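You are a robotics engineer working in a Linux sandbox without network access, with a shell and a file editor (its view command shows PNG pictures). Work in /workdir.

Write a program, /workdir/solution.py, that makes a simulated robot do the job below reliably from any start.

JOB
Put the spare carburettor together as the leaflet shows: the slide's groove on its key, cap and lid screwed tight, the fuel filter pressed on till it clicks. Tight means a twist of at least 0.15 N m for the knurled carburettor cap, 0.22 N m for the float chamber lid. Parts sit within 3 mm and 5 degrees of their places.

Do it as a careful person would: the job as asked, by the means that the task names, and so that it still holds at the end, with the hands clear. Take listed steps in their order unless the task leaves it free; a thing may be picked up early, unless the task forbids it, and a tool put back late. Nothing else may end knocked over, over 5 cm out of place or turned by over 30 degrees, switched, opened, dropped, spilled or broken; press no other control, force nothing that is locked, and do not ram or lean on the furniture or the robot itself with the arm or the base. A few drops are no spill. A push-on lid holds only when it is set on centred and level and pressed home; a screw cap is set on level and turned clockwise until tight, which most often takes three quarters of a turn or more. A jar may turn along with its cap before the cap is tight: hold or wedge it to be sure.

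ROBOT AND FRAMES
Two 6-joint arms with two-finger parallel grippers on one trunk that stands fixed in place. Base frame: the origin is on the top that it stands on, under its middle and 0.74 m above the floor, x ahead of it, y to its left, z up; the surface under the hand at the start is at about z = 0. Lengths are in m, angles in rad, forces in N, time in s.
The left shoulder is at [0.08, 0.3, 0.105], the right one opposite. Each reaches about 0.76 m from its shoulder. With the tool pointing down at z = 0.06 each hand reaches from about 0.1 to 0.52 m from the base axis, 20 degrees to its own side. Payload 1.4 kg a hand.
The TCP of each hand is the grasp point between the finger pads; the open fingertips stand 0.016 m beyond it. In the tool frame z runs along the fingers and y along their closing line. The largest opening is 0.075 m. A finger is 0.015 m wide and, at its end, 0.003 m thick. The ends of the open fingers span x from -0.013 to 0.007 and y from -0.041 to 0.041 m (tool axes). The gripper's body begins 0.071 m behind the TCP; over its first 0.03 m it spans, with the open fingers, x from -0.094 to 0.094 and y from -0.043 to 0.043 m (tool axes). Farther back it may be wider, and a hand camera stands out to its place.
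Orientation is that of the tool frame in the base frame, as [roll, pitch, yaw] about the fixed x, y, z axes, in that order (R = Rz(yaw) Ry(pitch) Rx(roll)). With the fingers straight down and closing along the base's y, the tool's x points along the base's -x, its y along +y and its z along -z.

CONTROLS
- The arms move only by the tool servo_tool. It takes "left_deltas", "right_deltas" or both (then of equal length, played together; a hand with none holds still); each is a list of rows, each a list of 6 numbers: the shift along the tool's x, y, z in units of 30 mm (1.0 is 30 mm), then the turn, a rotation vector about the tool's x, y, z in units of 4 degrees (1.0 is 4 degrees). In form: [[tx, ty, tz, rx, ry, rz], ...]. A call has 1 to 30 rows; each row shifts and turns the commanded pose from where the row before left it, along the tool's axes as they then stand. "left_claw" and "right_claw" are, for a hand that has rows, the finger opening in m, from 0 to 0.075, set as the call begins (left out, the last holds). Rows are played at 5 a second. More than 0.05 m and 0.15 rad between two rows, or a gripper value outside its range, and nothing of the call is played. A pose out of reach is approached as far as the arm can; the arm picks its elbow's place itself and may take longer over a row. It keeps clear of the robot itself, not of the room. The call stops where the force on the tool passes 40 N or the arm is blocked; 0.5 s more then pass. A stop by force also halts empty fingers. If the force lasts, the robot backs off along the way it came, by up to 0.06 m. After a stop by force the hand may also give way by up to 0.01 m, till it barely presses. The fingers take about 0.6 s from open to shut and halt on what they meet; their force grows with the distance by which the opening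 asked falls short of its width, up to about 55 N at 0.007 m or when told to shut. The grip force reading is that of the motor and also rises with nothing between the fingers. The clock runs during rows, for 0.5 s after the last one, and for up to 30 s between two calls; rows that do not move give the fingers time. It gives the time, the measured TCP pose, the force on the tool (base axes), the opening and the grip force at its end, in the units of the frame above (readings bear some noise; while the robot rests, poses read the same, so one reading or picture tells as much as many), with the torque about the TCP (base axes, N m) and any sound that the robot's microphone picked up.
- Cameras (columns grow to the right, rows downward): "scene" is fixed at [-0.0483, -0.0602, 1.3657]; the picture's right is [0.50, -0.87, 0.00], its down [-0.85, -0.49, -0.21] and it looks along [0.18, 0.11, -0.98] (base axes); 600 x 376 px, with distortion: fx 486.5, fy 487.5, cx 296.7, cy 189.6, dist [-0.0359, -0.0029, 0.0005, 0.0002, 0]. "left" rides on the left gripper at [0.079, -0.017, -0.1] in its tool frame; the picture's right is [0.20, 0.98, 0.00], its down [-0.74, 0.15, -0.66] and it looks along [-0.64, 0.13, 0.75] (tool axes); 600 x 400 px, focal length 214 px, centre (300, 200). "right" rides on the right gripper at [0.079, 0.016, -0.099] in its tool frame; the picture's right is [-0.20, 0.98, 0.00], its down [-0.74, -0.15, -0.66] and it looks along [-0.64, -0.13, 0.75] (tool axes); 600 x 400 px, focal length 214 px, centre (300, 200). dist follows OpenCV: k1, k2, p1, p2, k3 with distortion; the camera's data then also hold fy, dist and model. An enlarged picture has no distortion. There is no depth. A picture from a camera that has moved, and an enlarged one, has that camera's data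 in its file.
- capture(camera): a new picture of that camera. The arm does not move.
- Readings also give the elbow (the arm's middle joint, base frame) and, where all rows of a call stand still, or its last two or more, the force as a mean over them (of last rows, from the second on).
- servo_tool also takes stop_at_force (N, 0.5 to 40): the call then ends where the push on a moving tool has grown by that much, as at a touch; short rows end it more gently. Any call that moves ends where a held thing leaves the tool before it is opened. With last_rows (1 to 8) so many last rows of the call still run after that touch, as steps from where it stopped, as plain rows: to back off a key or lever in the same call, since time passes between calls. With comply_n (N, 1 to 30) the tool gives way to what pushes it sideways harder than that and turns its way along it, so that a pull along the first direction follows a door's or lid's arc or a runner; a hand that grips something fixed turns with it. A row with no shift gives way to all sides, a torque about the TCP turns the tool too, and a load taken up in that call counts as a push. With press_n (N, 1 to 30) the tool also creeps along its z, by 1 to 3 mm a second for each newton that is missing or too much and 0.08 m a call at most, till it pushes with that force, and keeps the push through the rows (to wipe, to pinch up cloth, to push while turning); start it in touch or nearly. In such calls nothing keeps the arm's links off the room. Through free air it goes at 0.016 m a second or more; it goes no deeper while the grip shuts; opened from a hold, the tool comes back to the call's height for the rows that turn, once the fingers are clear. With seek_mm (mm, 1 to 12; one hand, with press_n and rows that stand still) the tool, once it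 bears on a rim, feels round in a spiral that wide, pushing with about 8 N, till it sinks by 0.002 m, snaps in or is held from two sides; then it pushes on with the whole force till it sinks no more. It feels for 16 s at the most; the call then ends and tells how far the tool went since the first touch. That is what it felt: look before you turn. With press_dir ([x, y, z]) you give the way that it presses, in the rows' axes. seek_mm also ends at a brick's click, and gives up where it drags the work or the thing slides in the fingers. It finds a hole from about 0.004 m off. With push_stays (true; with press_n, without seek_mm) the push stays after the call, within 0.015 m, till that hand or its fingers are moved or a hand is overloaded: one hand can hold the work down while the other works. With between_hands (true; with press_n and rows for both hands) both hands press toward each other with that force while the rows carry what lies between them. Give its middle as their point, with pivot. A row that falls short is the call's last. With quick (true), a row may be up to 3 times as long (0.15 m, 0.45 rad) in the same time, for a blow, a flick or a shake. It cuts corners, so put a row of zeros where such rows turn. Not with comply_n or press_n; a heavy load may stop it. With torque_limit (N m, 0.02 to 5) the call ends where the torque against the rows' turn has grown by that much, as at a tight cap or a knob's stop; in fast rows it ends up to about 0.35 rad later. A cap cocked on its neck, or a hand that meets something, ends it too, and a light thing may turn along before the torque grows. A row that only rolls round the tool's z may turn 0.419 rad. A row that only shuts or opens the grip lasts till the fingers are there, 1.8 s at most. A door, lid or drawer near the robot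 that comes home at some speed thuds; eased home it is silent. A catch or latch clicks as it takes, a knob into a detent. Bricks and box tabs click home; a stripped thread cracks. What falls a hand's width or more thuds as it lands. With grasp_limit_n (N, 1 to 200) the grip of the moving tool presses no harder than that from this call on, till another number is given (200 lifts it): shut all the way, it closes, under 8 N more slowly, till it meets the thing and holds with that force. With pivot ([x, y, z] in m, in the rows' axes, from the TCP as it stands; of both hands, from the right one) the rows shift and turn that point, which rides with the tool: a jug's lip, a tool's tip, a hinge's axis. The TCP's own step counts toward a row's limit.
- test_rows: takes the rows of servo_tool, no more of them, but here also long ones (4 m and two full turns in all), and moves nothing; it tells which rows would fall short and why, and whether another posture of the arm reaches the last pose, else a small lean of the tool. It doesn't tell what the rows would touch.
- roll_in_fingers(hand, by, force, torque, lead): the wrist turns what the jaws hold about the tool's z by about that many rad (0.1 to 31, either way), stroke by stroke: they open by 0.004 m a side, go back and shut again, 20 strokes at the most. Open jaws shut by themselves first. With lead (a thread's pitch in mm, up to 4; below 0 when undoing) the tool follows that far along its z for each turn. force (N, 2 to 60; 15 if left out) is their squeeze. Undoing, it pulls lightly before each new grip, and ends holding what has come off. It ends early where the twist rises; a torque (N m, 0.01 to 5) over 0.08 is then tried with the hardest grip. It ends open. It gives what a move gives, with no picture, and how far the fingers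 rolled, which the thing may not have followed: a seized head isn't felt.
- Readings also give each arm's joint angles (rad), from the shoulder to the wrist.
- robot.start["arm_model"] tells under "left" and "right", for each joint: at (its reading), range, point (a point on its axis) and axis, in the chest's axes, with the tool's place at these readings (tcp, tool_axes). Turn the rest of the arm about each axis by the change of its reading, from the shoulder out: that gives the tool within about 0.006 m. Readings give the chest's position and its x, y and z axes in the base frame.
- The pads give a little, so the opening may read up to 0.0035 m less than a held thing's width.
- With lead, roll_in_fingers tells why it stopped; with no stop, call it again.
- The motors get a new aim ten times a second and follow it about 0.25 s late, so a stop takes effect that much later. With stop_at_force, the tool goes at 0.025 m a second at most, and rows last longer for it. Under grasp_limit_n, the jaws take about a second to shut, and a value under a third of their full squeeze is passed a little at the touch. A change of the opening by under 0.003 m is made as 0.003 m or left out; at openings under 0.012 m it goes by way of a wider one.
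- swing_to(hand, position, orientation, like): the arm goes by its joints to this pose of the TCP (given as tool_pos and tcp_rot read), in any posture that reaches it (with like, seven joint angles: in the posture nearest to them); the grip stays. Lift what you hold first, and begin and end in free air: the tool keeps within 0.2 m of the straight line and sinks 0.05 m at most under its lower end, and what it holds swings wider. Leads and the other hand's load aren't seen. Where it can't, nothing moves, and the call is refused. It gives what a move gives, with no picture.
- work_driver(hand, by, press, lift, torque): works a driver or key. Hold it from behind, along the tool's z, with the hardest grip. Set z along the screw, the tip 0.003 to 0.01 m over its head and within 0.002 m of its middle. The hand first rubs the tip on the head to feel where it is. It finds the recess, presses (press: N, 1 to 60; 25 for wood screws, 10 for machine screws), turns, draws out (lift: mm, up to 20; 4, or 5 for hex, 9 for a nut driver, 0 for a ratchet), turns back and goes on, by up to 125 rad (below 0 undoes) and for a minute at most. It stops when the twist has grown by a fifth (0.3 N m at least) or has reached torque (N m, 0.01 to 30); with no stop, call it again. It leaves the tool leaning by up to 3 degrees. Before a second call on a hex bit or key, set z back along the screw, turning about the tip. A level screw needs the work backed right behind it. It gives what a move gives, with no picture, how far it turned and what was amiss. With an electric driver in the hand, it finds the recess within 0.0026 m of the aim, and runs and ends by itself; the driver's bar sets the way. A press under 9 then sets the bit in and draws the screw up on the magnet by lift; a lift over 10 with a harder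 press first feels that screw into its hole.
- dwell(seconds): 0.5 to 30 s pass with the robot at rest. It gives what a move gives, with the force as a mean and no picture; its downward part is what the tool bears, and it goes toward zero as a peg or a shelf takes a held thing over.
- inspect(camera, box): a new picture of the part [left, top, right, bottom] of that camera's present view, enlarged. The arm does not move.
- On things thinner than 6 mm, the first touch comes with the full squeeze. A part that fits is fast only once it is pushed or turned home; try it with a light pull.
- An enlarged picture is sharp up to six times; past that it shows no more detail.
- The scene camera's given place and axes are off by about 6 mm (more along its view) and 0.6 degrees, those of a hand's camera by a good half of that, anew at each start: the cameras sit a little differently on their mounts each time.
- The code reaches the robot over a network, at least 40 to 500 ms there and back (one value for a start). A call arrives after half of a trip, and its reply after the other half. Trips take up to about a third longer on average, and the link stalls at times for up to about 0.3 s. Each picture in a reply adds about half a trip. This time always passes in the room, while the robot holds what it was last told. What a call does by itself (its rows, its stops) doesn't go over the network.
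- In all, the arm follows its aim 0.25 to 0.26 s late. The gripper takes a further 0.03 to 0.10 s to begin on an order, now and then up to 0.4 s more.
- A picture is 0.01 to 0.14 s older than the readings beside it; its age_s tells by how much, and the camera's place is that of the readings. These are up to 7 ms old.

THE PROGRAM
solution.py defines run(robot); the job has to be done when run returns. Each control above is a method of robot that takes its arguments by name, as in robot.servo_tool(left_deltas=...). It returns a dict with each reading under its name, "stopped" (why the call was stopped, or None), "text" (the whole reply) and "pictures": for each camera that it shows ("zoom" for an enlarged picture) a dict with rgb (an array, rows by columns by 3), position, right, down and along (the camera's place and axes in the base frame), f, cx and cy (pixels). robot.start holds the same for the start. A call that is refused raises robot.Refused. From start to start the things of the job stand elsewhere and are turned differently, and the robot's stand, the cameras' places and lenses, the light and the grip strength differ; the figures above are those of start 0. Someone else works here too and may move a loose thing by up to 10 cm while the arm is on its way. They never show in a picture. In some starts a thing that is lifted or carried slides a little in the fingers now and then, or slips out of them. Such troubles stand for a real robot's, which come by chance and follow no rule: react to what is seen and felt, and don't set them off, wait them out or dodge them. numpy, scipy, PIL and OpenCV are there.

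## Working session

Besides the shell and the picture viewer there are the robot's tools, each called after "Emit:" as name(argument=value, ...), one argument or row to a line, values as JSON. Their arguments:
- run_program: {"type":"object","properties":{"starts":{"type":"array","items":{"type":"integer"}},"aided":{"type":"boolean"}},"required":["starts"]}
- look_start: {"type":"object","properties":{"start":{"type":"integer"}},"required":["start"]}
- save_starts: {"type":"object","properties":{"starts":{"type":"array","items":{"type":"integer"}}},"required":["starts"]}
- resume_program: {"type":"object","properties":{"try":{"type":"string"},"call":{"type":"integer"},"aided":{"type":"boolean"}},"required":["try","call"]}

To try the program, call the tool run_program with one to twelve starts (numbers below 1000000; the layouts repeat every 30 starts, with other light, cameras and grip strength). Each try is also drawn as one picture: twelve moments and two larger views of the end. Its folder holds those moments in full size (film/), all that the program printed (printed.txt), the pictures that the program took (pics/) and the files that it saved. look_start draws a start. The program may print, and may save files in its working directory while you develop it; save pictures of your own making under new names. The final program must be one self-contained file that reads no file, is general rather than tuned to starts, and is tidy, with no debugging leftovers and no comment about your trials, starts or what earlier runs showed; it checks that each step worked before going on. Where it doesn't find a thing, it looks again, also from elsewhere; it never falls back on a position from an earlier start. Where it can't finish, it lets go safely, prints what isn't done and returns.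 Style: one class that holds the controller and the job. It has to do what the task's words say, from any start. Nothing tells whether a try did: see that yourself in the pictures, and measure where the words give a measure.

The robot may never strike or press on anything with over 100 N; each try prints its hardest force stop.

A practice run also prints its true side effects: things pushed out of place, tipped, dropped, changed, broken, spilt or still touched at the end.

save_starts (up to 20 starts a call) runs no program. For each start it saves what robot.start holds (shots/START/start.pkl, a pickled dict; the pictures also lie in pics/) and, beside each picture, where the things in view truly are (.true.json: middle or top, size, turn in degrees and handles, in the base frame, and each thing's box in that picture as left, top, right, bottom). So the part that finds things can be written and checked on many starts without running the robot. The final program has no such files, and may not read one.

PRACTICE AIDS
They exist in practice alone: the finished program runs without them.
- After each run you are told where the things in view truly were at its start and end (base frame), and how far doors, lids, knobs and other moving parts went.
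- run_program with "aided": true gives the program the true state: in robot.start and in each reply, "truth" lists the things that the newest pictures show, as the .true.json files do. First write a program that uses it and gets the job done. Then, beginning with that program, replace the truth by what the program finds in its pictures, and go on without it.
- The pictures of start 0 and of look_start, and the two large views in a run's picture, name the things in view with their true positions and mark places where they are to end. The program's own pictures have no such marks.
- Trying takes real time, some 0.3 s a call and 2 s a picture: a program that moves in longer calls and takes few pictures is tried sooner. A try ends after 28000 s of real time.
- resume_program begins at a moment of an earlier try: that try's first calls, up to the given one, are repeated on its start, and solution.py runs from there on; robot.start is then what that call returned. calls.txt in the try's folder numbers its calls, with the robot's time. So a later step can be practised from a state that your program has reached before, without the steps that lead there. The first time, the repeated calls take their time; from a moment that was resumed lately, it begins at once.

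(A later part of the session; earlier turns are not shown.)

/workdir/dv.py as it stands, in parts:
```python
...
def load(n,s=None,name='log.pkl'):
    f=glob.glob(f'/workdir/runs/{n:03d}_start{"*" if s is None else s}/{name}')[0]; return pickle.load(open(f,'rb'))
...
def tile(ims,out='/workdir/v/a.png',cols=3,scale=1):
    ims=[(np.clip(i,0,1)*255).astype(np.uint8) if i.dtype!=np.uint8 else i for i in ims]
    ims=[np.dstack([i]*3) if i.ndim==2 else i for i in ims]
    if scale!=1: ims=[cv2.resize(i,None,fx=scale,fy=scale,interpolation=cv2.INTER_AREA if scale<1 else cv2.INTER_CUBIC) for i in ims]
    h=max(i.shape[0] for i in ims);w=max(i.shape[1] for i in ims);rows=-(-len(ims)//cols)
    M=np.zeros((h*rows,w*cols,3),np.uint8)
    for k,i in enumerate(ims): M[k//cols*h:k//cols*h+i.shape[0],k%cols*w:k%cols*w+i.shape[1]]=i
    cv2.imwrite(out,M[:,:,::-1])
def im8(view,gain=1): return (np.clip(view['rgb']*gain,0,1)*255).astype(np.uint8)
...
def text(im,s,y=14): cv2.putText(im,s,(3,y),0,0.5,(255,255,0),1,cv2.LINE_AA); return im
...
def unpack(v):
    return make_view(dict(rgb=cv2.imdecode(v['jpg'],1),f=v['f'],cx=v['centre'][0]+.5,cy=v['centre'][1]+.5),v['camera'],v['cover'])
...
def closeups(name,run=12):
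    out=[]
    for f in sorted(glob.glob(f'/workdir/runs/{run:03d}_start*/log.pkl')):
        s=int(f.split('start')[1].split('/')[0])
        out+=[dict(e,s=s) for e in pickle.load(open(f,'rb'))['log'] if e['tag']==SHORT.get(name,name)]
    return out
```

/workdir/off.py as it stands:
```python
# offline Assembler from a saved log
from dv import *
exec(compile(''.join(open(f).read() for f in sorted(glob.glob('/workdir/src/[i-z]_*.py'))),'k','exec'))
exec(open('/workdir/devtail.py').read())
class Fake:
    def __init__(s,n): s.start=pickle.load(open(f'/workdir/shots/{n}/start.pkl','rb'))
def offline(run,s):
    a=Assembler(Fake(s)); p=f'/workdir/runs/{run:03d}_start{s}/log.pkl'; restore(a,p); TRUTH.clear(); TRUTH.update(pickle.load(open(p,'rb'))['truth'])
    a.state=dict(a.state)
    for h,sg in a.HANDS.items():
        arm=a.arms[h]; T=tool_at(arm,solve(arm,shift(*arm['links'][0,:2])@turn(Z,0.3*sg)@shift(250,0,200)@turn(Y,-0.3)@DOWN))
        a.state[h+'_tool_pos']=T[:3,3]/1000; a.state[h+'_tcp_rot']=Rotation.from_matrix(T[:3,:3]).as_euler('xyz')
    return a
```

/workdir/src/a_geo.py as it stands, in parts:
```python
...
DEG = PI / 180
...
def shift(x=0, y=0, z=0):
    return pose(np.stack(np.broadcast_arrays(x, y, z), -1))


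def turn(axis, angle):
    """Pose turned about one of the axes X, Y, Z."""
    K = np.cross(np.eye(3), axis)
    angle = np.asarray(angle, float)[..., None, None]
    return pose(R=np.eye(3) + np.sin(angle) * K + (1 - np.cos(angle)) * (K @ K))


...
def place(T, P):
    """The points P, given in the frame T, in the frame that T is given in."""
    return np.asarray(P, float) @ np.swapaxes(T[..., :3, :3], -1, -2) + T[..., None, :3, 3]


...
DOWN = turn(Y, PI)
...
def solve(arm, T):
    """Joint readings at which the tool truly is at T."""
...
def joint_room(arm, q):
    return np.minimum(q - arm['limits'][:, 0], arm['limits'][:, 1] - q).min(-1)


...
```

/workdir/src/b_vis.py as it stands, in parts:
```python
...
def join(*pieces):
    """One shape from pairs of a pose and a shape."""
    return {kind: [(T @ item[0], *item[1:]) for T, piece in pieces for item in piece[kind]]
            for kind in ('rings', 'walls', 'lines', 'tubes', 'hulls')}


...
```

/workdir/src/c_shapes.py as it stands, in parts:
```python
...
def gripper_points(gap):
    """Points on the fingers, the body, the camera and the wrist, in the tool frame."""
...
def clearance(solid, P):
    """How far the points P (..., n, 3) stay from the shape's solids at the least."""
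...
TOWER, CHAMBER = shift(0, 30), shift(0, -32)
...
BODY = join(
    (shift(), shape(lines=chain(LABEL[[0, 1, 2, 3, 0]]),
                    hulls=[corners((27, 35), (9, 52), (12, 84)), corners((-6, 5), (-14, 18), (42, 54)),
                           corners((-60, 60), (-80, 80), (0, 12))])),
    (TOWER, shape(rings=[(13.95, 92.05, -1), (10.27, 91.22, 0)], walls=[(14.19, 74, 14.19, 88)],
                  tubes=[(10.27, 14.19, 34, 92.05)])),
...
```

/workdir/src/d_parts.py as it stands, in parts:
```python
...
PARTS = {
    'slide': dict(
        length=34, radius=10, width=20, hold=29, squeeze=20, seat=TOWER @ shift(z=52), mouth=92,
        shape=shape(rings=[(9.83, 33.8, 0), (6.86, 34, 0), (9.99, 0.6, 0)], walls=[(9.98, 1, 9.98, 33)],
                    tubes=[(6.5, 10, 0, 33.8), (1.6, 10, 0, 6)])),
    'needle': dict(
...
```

```bash
cd /workdir; cat > t16.py <<'E'
from off import *
a=offline(21,4)
capT=TOWER@shift(z=83)
solid=join((shift(),BODY),(capT,PARTS['cap']['shape']))
yaws=np.arange(-180,180,10)
print(yaws)
for nm,ax,z,gaps in(('lid',CHAMBER,71.5,(49,55,61)),('lid',CHAMBER,74,(49,55,61))):
  for gap in gaps:
    for dep in (12,14):
      T=ax@shift(z=z)@turn(Z,yaws*DEG)@DOWN@shift(1,0,-dep)
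      print(nm,z,gap,dep,clearance(solid,place(T,gripper_points(gap))).round().astype(int))
for h in a.arms:
    q=solve(a.arms[h],a.body@CHAMBER@shift(z=71.5)@turn(Z,yaws*DEG)@DOWN@shift(1,0,-12)); print(h,(joint_room(a.arms[h],q)>0.06).astype(int))
E
python3 t16.py
```

```text
[-180 -170 -160 -150 -140 -130 -120 -110 -100  -90  -80  -70  -60  -50  -40  -30  -20  -10    0   10   20   30   40   50   60   70   80   90  100  110  120  130  140  150  160  170]
lid 71.5 49 12 [3 3 3 3 3 3 3 3 3 3 3 3 3 3 3 3 3 3 3 3 3 3 1 1 3 3 3 3 3 3 3 1 1 3 3 3]
lid 71.5 49 14 [3 3 3 3 3 3 3 3 3 3 3 3 3 3 3 3 3 3 3 3 3 3 2 3 3 3 3 3 3 3 3 3 2 3 3 3]
lid 71.5 55 12 [6 6 6 6 6 6 6 6 6 6 6 6 6 6 6 6 6 6 6 6 5 1 0 1 6 6 6 6 6 6 6 1 0 1 5 6]
lid 71.5 55 14 [6 6 6 6 6 6 6 6 6 6 6 6 6 6 6 6 6 6 6 6 5 2 2 2 6 6 6 6 6 6 6 2 2 2 5 6]
lid 71.5 61 12 [6 5 6 6 6 6 6 6 6 6 6 6 6 6 6 6 6 5 6 6 2 0 0 1 6 6 6 6 6 6 6 1 0 0 2 6]
lid 71.5 61 14 [6 5 6 8 8 8 8 8 8 8 8 8 8 8 8 8 6 5 6 6 3 0 0 2 6 8 8 8 8 8 6 2 0 0 3 6]
lid 74 49 12 [3 3 3 3 3 3 3 3 3 3 3 3 3 3 3 3 3 3 3 3 3 3 3 3 3 3 3 3 3 3 3 3 3 3 3 3]
lid 74 49 14 [3 3 3 3 3 3 3 3 3 3 3 3 3 3 3 3 3 3 3 3 3 3 3 3 3 3 3 3 3 3 3 3 3 3 3 3]
lid 74 55 12 [6 6 6 6 6 6 6 6 6 6 6 6 6 6 6 6 6 6 6 6 5 3 2 3 6 6 6 6 6 6 6 3 2 3 5 6]
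lid 74 55 14 [6 6 6 6 6 6 6 6 6 6 6 6 6 6 6 6 6 6 6 6 6 3 2 5 6 6 6 6 6 6 6 5 2 3 6 6]
lid 74 61 12 [6 5 6 8 8 8 8 8 8 8 8 8 8 8 8 8 6 5 6 6 4 0 0 3 6 8 8 8 8 8 6 3 0 0 4 6]
lid 74 61 14 [6 6 6 9 9 9 9 9 9 9 9 9 9 9 9 9 6 6 6 6 4 0 0 5 6 9 9 9 9 9 6 5 0 0 4 6]
left [0 1 1 1 1 1 1 1 1 1 1 1 1 1 1 1 1 1 1 1 1 1 1 1 1 1 0 0 0 0 0 0 0 0 0 0]
right [0 0 0 0 0 0 0 0 0 0 0 0 1 1 1 1 1 1 1 1 1 1 1 1 1 1 1 1 1 1 1 1 1 1 1 1]
```

```bash
cd /workdir; cat > t17.py <<'E'
from dv import *
L=load(16,4)['log']+load(15,4)['log']+load(21,4)['log']
S=[e for e in L if 'spring' in e['tag']][:4]+[e for e in L if e['tag']=='after']
S+=closeups('spring')[:4]
print([e['tag'] for e in S])
tile([im8(unpack(e['view']),1.2) for e in S],cols=4,scale=.6)
E
python3 t17.py
```

```text
['lying spring', 'lying spring', 'held spring', 'held spring', 'after', 'after', 'after', 'after', 'after', 'slide spring', 'slide spring', 'slide spring', 'slide spring']
```

View /workdir/v/a.png

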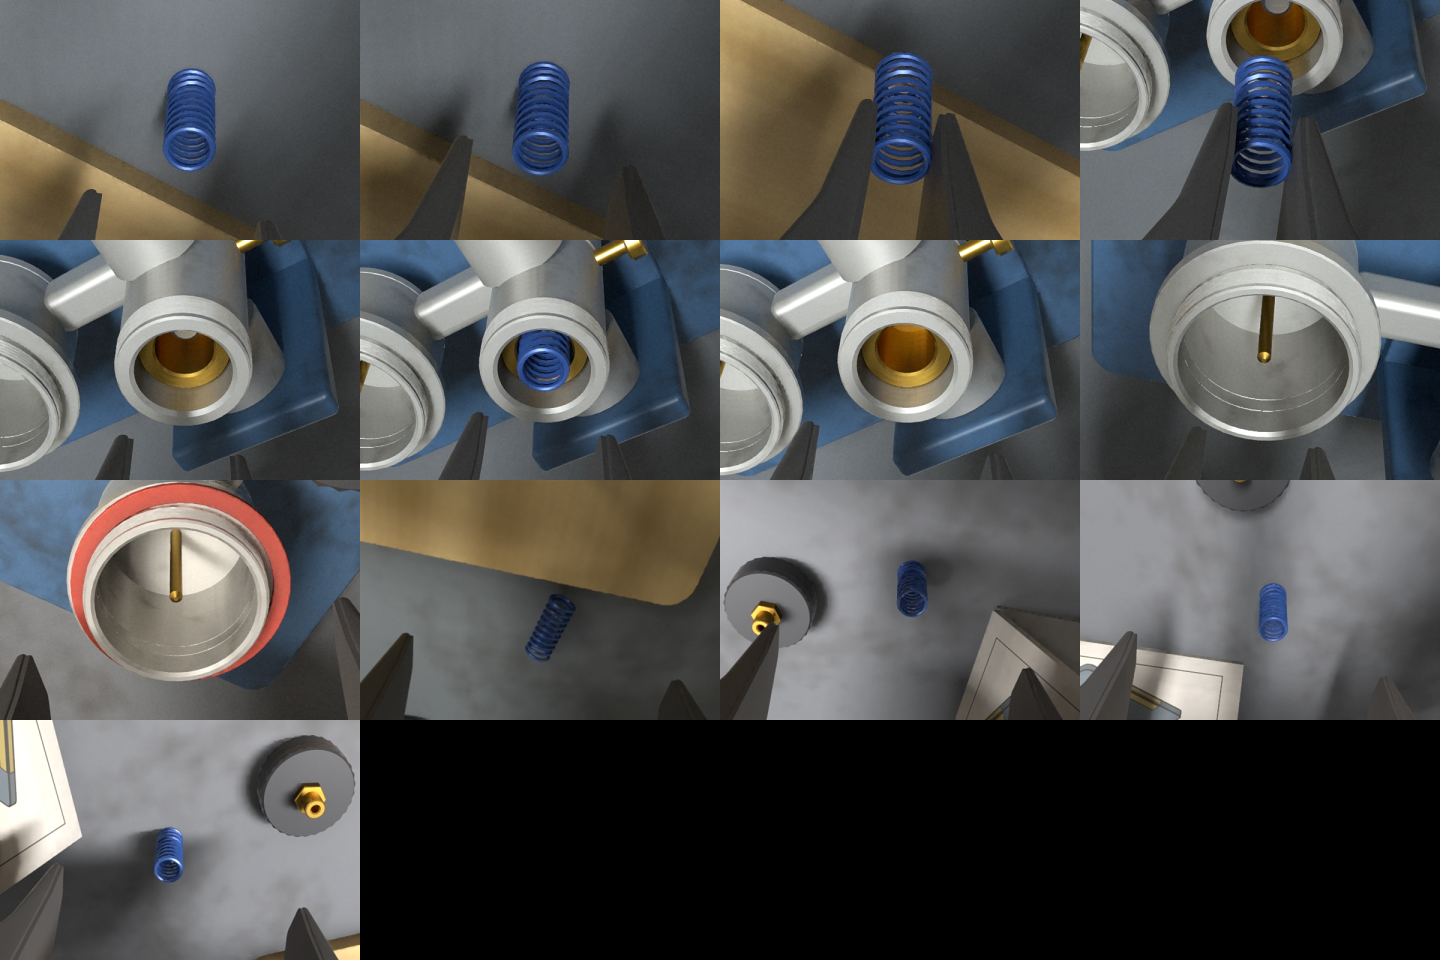

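```bash
cd /workdir; cat > t18.py <<'E'
from dv import *
import itertools
for s in (0,1,2,3,9,13,14,19):
    D=load(12,s); L=D['log']
    print(s,len(L),[(k,len(list(g))) for k,g in itertools.groupby(e['tag'] for e in L)] if s==0 else '')
L=load(12,0)['log']; print(L[-1].keys()); print({k:{a:b for a,b in v.items() if a!='name'} for k,v in L[-1]['truth'].items()})
E
python3 t18.py | cut -c1-3000; cat x2.py; cat pm.py | head -60
```

```text
0 60 [('body', 10), ('survey left', 1), ('wide left', 1), ('survey left', 2), ('wide left', 1), ('survey left', 5), ('throttle slide', 3), ('jet needle', 3), ('slide spring', 1), ('knurled carburettor cap', 3), ('body', 11), ('survey right', 1), ('wide right', 1), ('survey right', 2), ('wide right', 1), ('survey right', 4), ('brass float', 3), ('red fibre washer', 2), ('float chamber lid', 3), ('fuel filter', 2)]
1 57 
2 59 
3 62 
9 65 
13 60 
14 62 
19 63 
dict_keys(['tag', 'view', 'thing', 'T', 'rest', 't', 'truth', 'body', 'tools', 'gaps', 'hand'])
{'spare carburettor': {'centre': [0.285, 0.077, 0.046], 'size': [0.16, 0.12, 0.092], 'yaw': -90.0, 'tilt': 0, 'foot_top_z': [0.0, 0.092]}, 'throttle slide': {'centre': [0.207, 0.473, 0.017], 'size': [0.02, 0.02, 0.034], 'yaw': -106.0, 'tilt': 0, 'foot_top_z': [0.0, 0.034]}, 'jet needle': {'centre': [0.385, 0.297, 0.033], 'size': [0.007, 0.007, 0.044], 'yaw': -90.0, 'tilt': 0, 'foot_top_z': [0.011, 0.055]}, 'slide spring': {'centre': [0.391, 0.221, 0.005], 'size': [0.012, 0.012, 0.026], 'yaw': -11.0, 'tilt': 90, 'foot_top_z': [-0.002, 0.013]}, 'brass float': {'centre': [0.197, -0.235, 0.018], 'size': [0.034, 0.034, 0.036], 'yaw': -164.0, 'tilt': 0, 'foot_top_z': [0.0, 0.036]}, 'red fibre washer': {'centre': [0.3, -0.233, 0.018], 'size': [0.051, 0.051, 0.002], 'yaw': -90.0, 'tilt': 0, 'foot_top_z':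 [0.017, 0.019]}, 'float chamber lid': {'centre': [0.405, -0.192, 0.022], 'size': [0.051, 0.051, 0.026], 'yaw': -144.0, 'tilt': 0, 'foot_top_z': [0.009, 0.035]}, 'fuel filter': {'centre': [0.461, -0.055, 0.01], 'size': [0.02, 0.02, 0.049], 'yaw': -133.0, 'tilt': 90, 'foot_top_z': [0.0, 0.02]}, 'slide parts board': {'centre': [0.345, 0.342, 0.023], 'size': [0.2, 0.19, 0.045], 'yaw': -90.0, 'tilt': 0, 'foot_top_z': [0.0, 0.045]}, 'float parts board': {'centre': [0.345, -0.188, 0.01], 'size': [0.2, 0.19, 0.019], 'yaw': -90.0, 'tilt': 0, 'foot_top_z': [0.0, 0.019]}, 'carburettor leaflet': {'centre': [0.614, 0.039, 0.133], 'size': [0.42, 0.193, 0.265], 'yaw': -95.0, 'tilt': 0, 'foot_top_z': [0.0, 0.265]}, 'knurled carburettor cap': {'centre': [0.252, 0.4, 0.022], 'size': [0.035, 0.035, 0.026], 'yaw': -18.0, 'tilt': 0, 'foot_top_z': [0.009, 0.035]}}
NAMES={'left':['throttle slide','jet needle','slide spring','knurled carburettor cap'],'right':['brass float','red fibre washer','float chamber lid','fuel filter']}
def run(robot):
    a=Assembler(watch(robot)); import io,contextlib
    buf=io.StringIO()
    try:
      with contextlib.redirect_stdout(buf):
        for h in a.HANDS: a.park(h)
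        for h,sg in a.HANDS.items():
            m=a.arms[h]['mount']; sc=a.find_mount(h); print('mount',sc,to_six(m@inv(a.arms[h]['mount']))*[1,1,1,57,57,57])
            a.calibrate(h)
            t=TRUTH['carburettor leaflet']; a.things['leaflet']=(pose(np.array(t['centre'])*[1000,1000,0])@turn(Z,(t['yaw']+90)*DEG)@shift(-100),LEAFLET)
            for r,b in((190,-45),(290,-50),(400,-35),(400,-5),(290,-5),(400,22),(290,35),(190,35)):
                p=np.r_[60+r*np.cos(b*DEG),sg*(300+r*np.sin(b*DEG)),0]
                if a.look_at(h,p,170,90):
                    a.debug('survey '+h,a.view(h,box=(90,0,510,280)))
                    if b in(-35,-45): a.debug('wide '+h,a.view(h))
                else: print('no survey pose',p)
            for n in NAMES[h]:
                if n not in TRUTH: continue
                c=np.array(TRUTH[n]['centre'])*1000; a.set_gap(h,75 if n[0] in 'rk' or 'lid' in n else 45)
                for way,reach in((-1.2,55),(0.3,50),(1.5,45)):
                    p=c.copy(); p[2]=TRUTH[n]['foot_top_z'][1]*1000-5
                    if a.look_at(h,p,reach,max(40,p[2]+15),way): a.debug(n,a.view(h,c[None],48))
                    else: print('no look pose',n)
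            a.park(h)
    finally:
        dump(a); open('out.txt','w').write(buf.getvalue())
        print(*[l for l in buf.getvalue().split('\n') if l.startswith(('no','   !'))],[len(x['sightings']) for x in a.arms.values()],sum('body' in l for l in buf.getvalue().split('\n')))
from dv import *
def m_slide(g):
    w=g['gw']; x=-np.sqrt(g['rw']**2-w*w); d=-g['gd']
    return shape(rings=[(g['ro'],g['zo'],0),(g['ri'],g['zi'],0),(g['rb'],g['zb'],0)],walls=[(g['rw'],1,g['rw'],33)],
      lines=chain([(x,w,.5),(x,w,33.8),(d,w,33.8),(d,-w,33.8),(x,-w,33.8),(x,-w,.5)]),tubes=[(6.3,g['rw'],0,33.8),(1.6,g['rw'],0,6)])
def m_cap(g):
    return shape(rings=[(g['rt'],g['zt'],0),(g['ro'],g['zo'],-1),(g['rb'],0,0),(g['ra'],g['za'],0),(g['rh'],g['za'],0),(g['rx'],g['zx'],0)],walls=[(g['rw'],1,g['rw'],11),(g['rs'],16,g['rs'],22)],
      tubes=[(0,16.8,0,g['zo']),(0,15.5,0,g['zt']),(0,5,12,g['zx']),(0,3,12,g['za'])])
def m_lid(g):
    return shape(rings=[(g['rt'],g['zt'],1),(g['ro'],g['zo'],0),(g['rb'],0,0),(g['ra'],g['za'],0),(g['rc'],g['zc'],-1),(g['rx'],g['zx'],0)],walls=[(g['rw'],1,g['rw'],11),(g['rs'],17,g['rs'],25)],
      tubes=[(0,24.6,0,g['zo']),(0,23,0,g['zt']),(0,6,12,g['zx']),(0,2.7,12,g['za'])])
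def m_float(g):
    return shape(rings=[(g['rt'],g['zt'],0),(g['ro'],g['zo'],0),(g['rm'],g['zm'],0),(g['rb'],g['zb'],0),(g['ra'],36,0),(g['rh'],36,0),(g['rs'],g['zt'],0)],walls=[(g['rw'],3,g['rw'],22),(g['rs'],27,g['rs'],35)],
      tubes=[(0,g['rb'],g['zb'],g['zo']),(0,14,0,g['zt']),(0,4.4,20,36)])
def m_filter(g):
    return shape(rings=[(g['rs'],0,0),(g['rs'],g['z1'],0),(g['r1'],g['z1'],0),(g['rw'],g['z2'],0),(g['rr'],g['z3'],0),(g['rr'],g['z4'],0),(g['rw'],g['z5'],0),(g['r1'],g['z6'],0),(g['rt'],g['z7'],0)],
      walls=[(g['rs'],.5,g['rs'],13),(g['rw'],17,g['rw'],25),(g['rw'],29,g['rw'],37),(g['rt'],41,g['rt'],48),(g['r1'],g['z1'],g['rw'],g['z2']),(g['rw'],g['z5'],g['r1'],g['z6'])],
      tubes=[(0,g['rs'],0,20),(0,g['r1'],g['z1'],g['z6']),(0,g['rw'],g['z2'],g['z5']),(0,g['rr'],g['z3'],g['z4']),(0,g['rt'],30,g['z7'])])
def m_washer(g):
    return shape(rings=[(g['ro'],2,-1),(g['ro'],0,1),(g['ri'],2,1),(g['ri'],0,-1)],tubes=[(g['ri'],g['ro'],0,2)])
def m_spring(g):
    return shape(rings=[(g['r'],g['z0'],0),(g['r'],g['z1'],0)],walls=[(g['rw'],1,g['rw'],25)],tubes=[(0,g['r'],g['z0'],g['z1'])])
def m_needle(g):
    b=g['b']; e=b-2.5; c=g['c']; z=g['zt']; L=[]
    for k in range(4):
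        R=turn(Z,k*PI/2); L+=[place(R,[(b,-e,z),(b,e,z)]),place(R,[(b,-e,-2),(b,e,-2)])]
    return join((shift(),shape(rings=[(g['rt'],44,0),(g['ro'],g['zo'],0)],walls=[(g['ro'],34.5,g['ro'],42.5)],lines=L,tubes=[(0,3.5,30,g['zo'])],hulls=[corners((-b,b),(-b,b),(-2,z))])))
G=dict(slide=dict(ro=9.65,zo=33.8,ri=6.75,zi=33.9,rb=9.8,zb=.8,rw=9.82,gw=1.9,gd=7.6),cap=dict(rt=15.9,zt=14,ro=16.9,zo=13,rb=16.9,ra=3.4,za=26,rh=1.4,rx=5.4,zx=16,rw=16.95,rs=3.3),
 lid=dict(rt=23.4,zt=13,ro=24.6,zo=11.8,rb=24.9,ra=2.1,za=26,rc=2.9,zc=25.1,rx=6.3,zx=15.6,rw=24.9,rs=2.95),float=dict(rt=14,zt=26.2,ro=16,zo=24.1,rm=16.5,zm=14.2,rb=16,zb=2,ra=4.2,rh=1.86,rs=4.6,rw=16.05),
 filter=dict(rs=5.8,z1=13,r1=7.8,rw=9.8,z2=15,rr=10.5,z3=22.3,z4=25.3,z5=36,z6=38,rt=3,z7=49),washer=dict(ro=25.5,ri=21.7),spring=dict(r=5.9,z0=.3,z1=25.7,rw=5.9),needle=dict(b=9.5,c=9,zt=34,rt=2.5,ro=3.5,zo=43))
MID=dict(slide=17,cap=13,lid=13,float=18,filter=24.5,washer=1,spring=13,needle=22)
FN={n:globals()['m_'+n] for n in G}
def spring_view(v,c):
    red,blue=hues(v); P=patches(blue-red>0.35,30); u=project(v,c)
    P=[p for p in P if norm(p.mean(0)-u)<25*v['f']/170]
    return mask_view(v,np.vstack(P)) if P else v

NOTCH=shape(lines=chain([(-9.5,1.9,33.8),(-7.6,1.9,33.8),(-7.6,-1.9,33.8),(-9.5,-1.9,33.8)]))
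def find_groove(v,T):
    return slide_about(v,join((shift(),NOTCH),(shift(),NOTCH)),T@turn(Z,np.arange(0,360,3)*DEG),0.25,0.2)[0]
```

```bash
cd /workdir; cat > t18.py <<'E'
from dv import *
ims=[]
for s in (0,2,13,19):
    L=load(12,s)['log']
    W=[e for e in L if e['tag'].startswith('wide')]
    ims+=[text(im8(unpack(e['view']),1.1),'%d'%s) for e in W[:3]]
tile(ims,cols=3,scale=.75)
E
python3 t18.py
```

```text
(no output)
```

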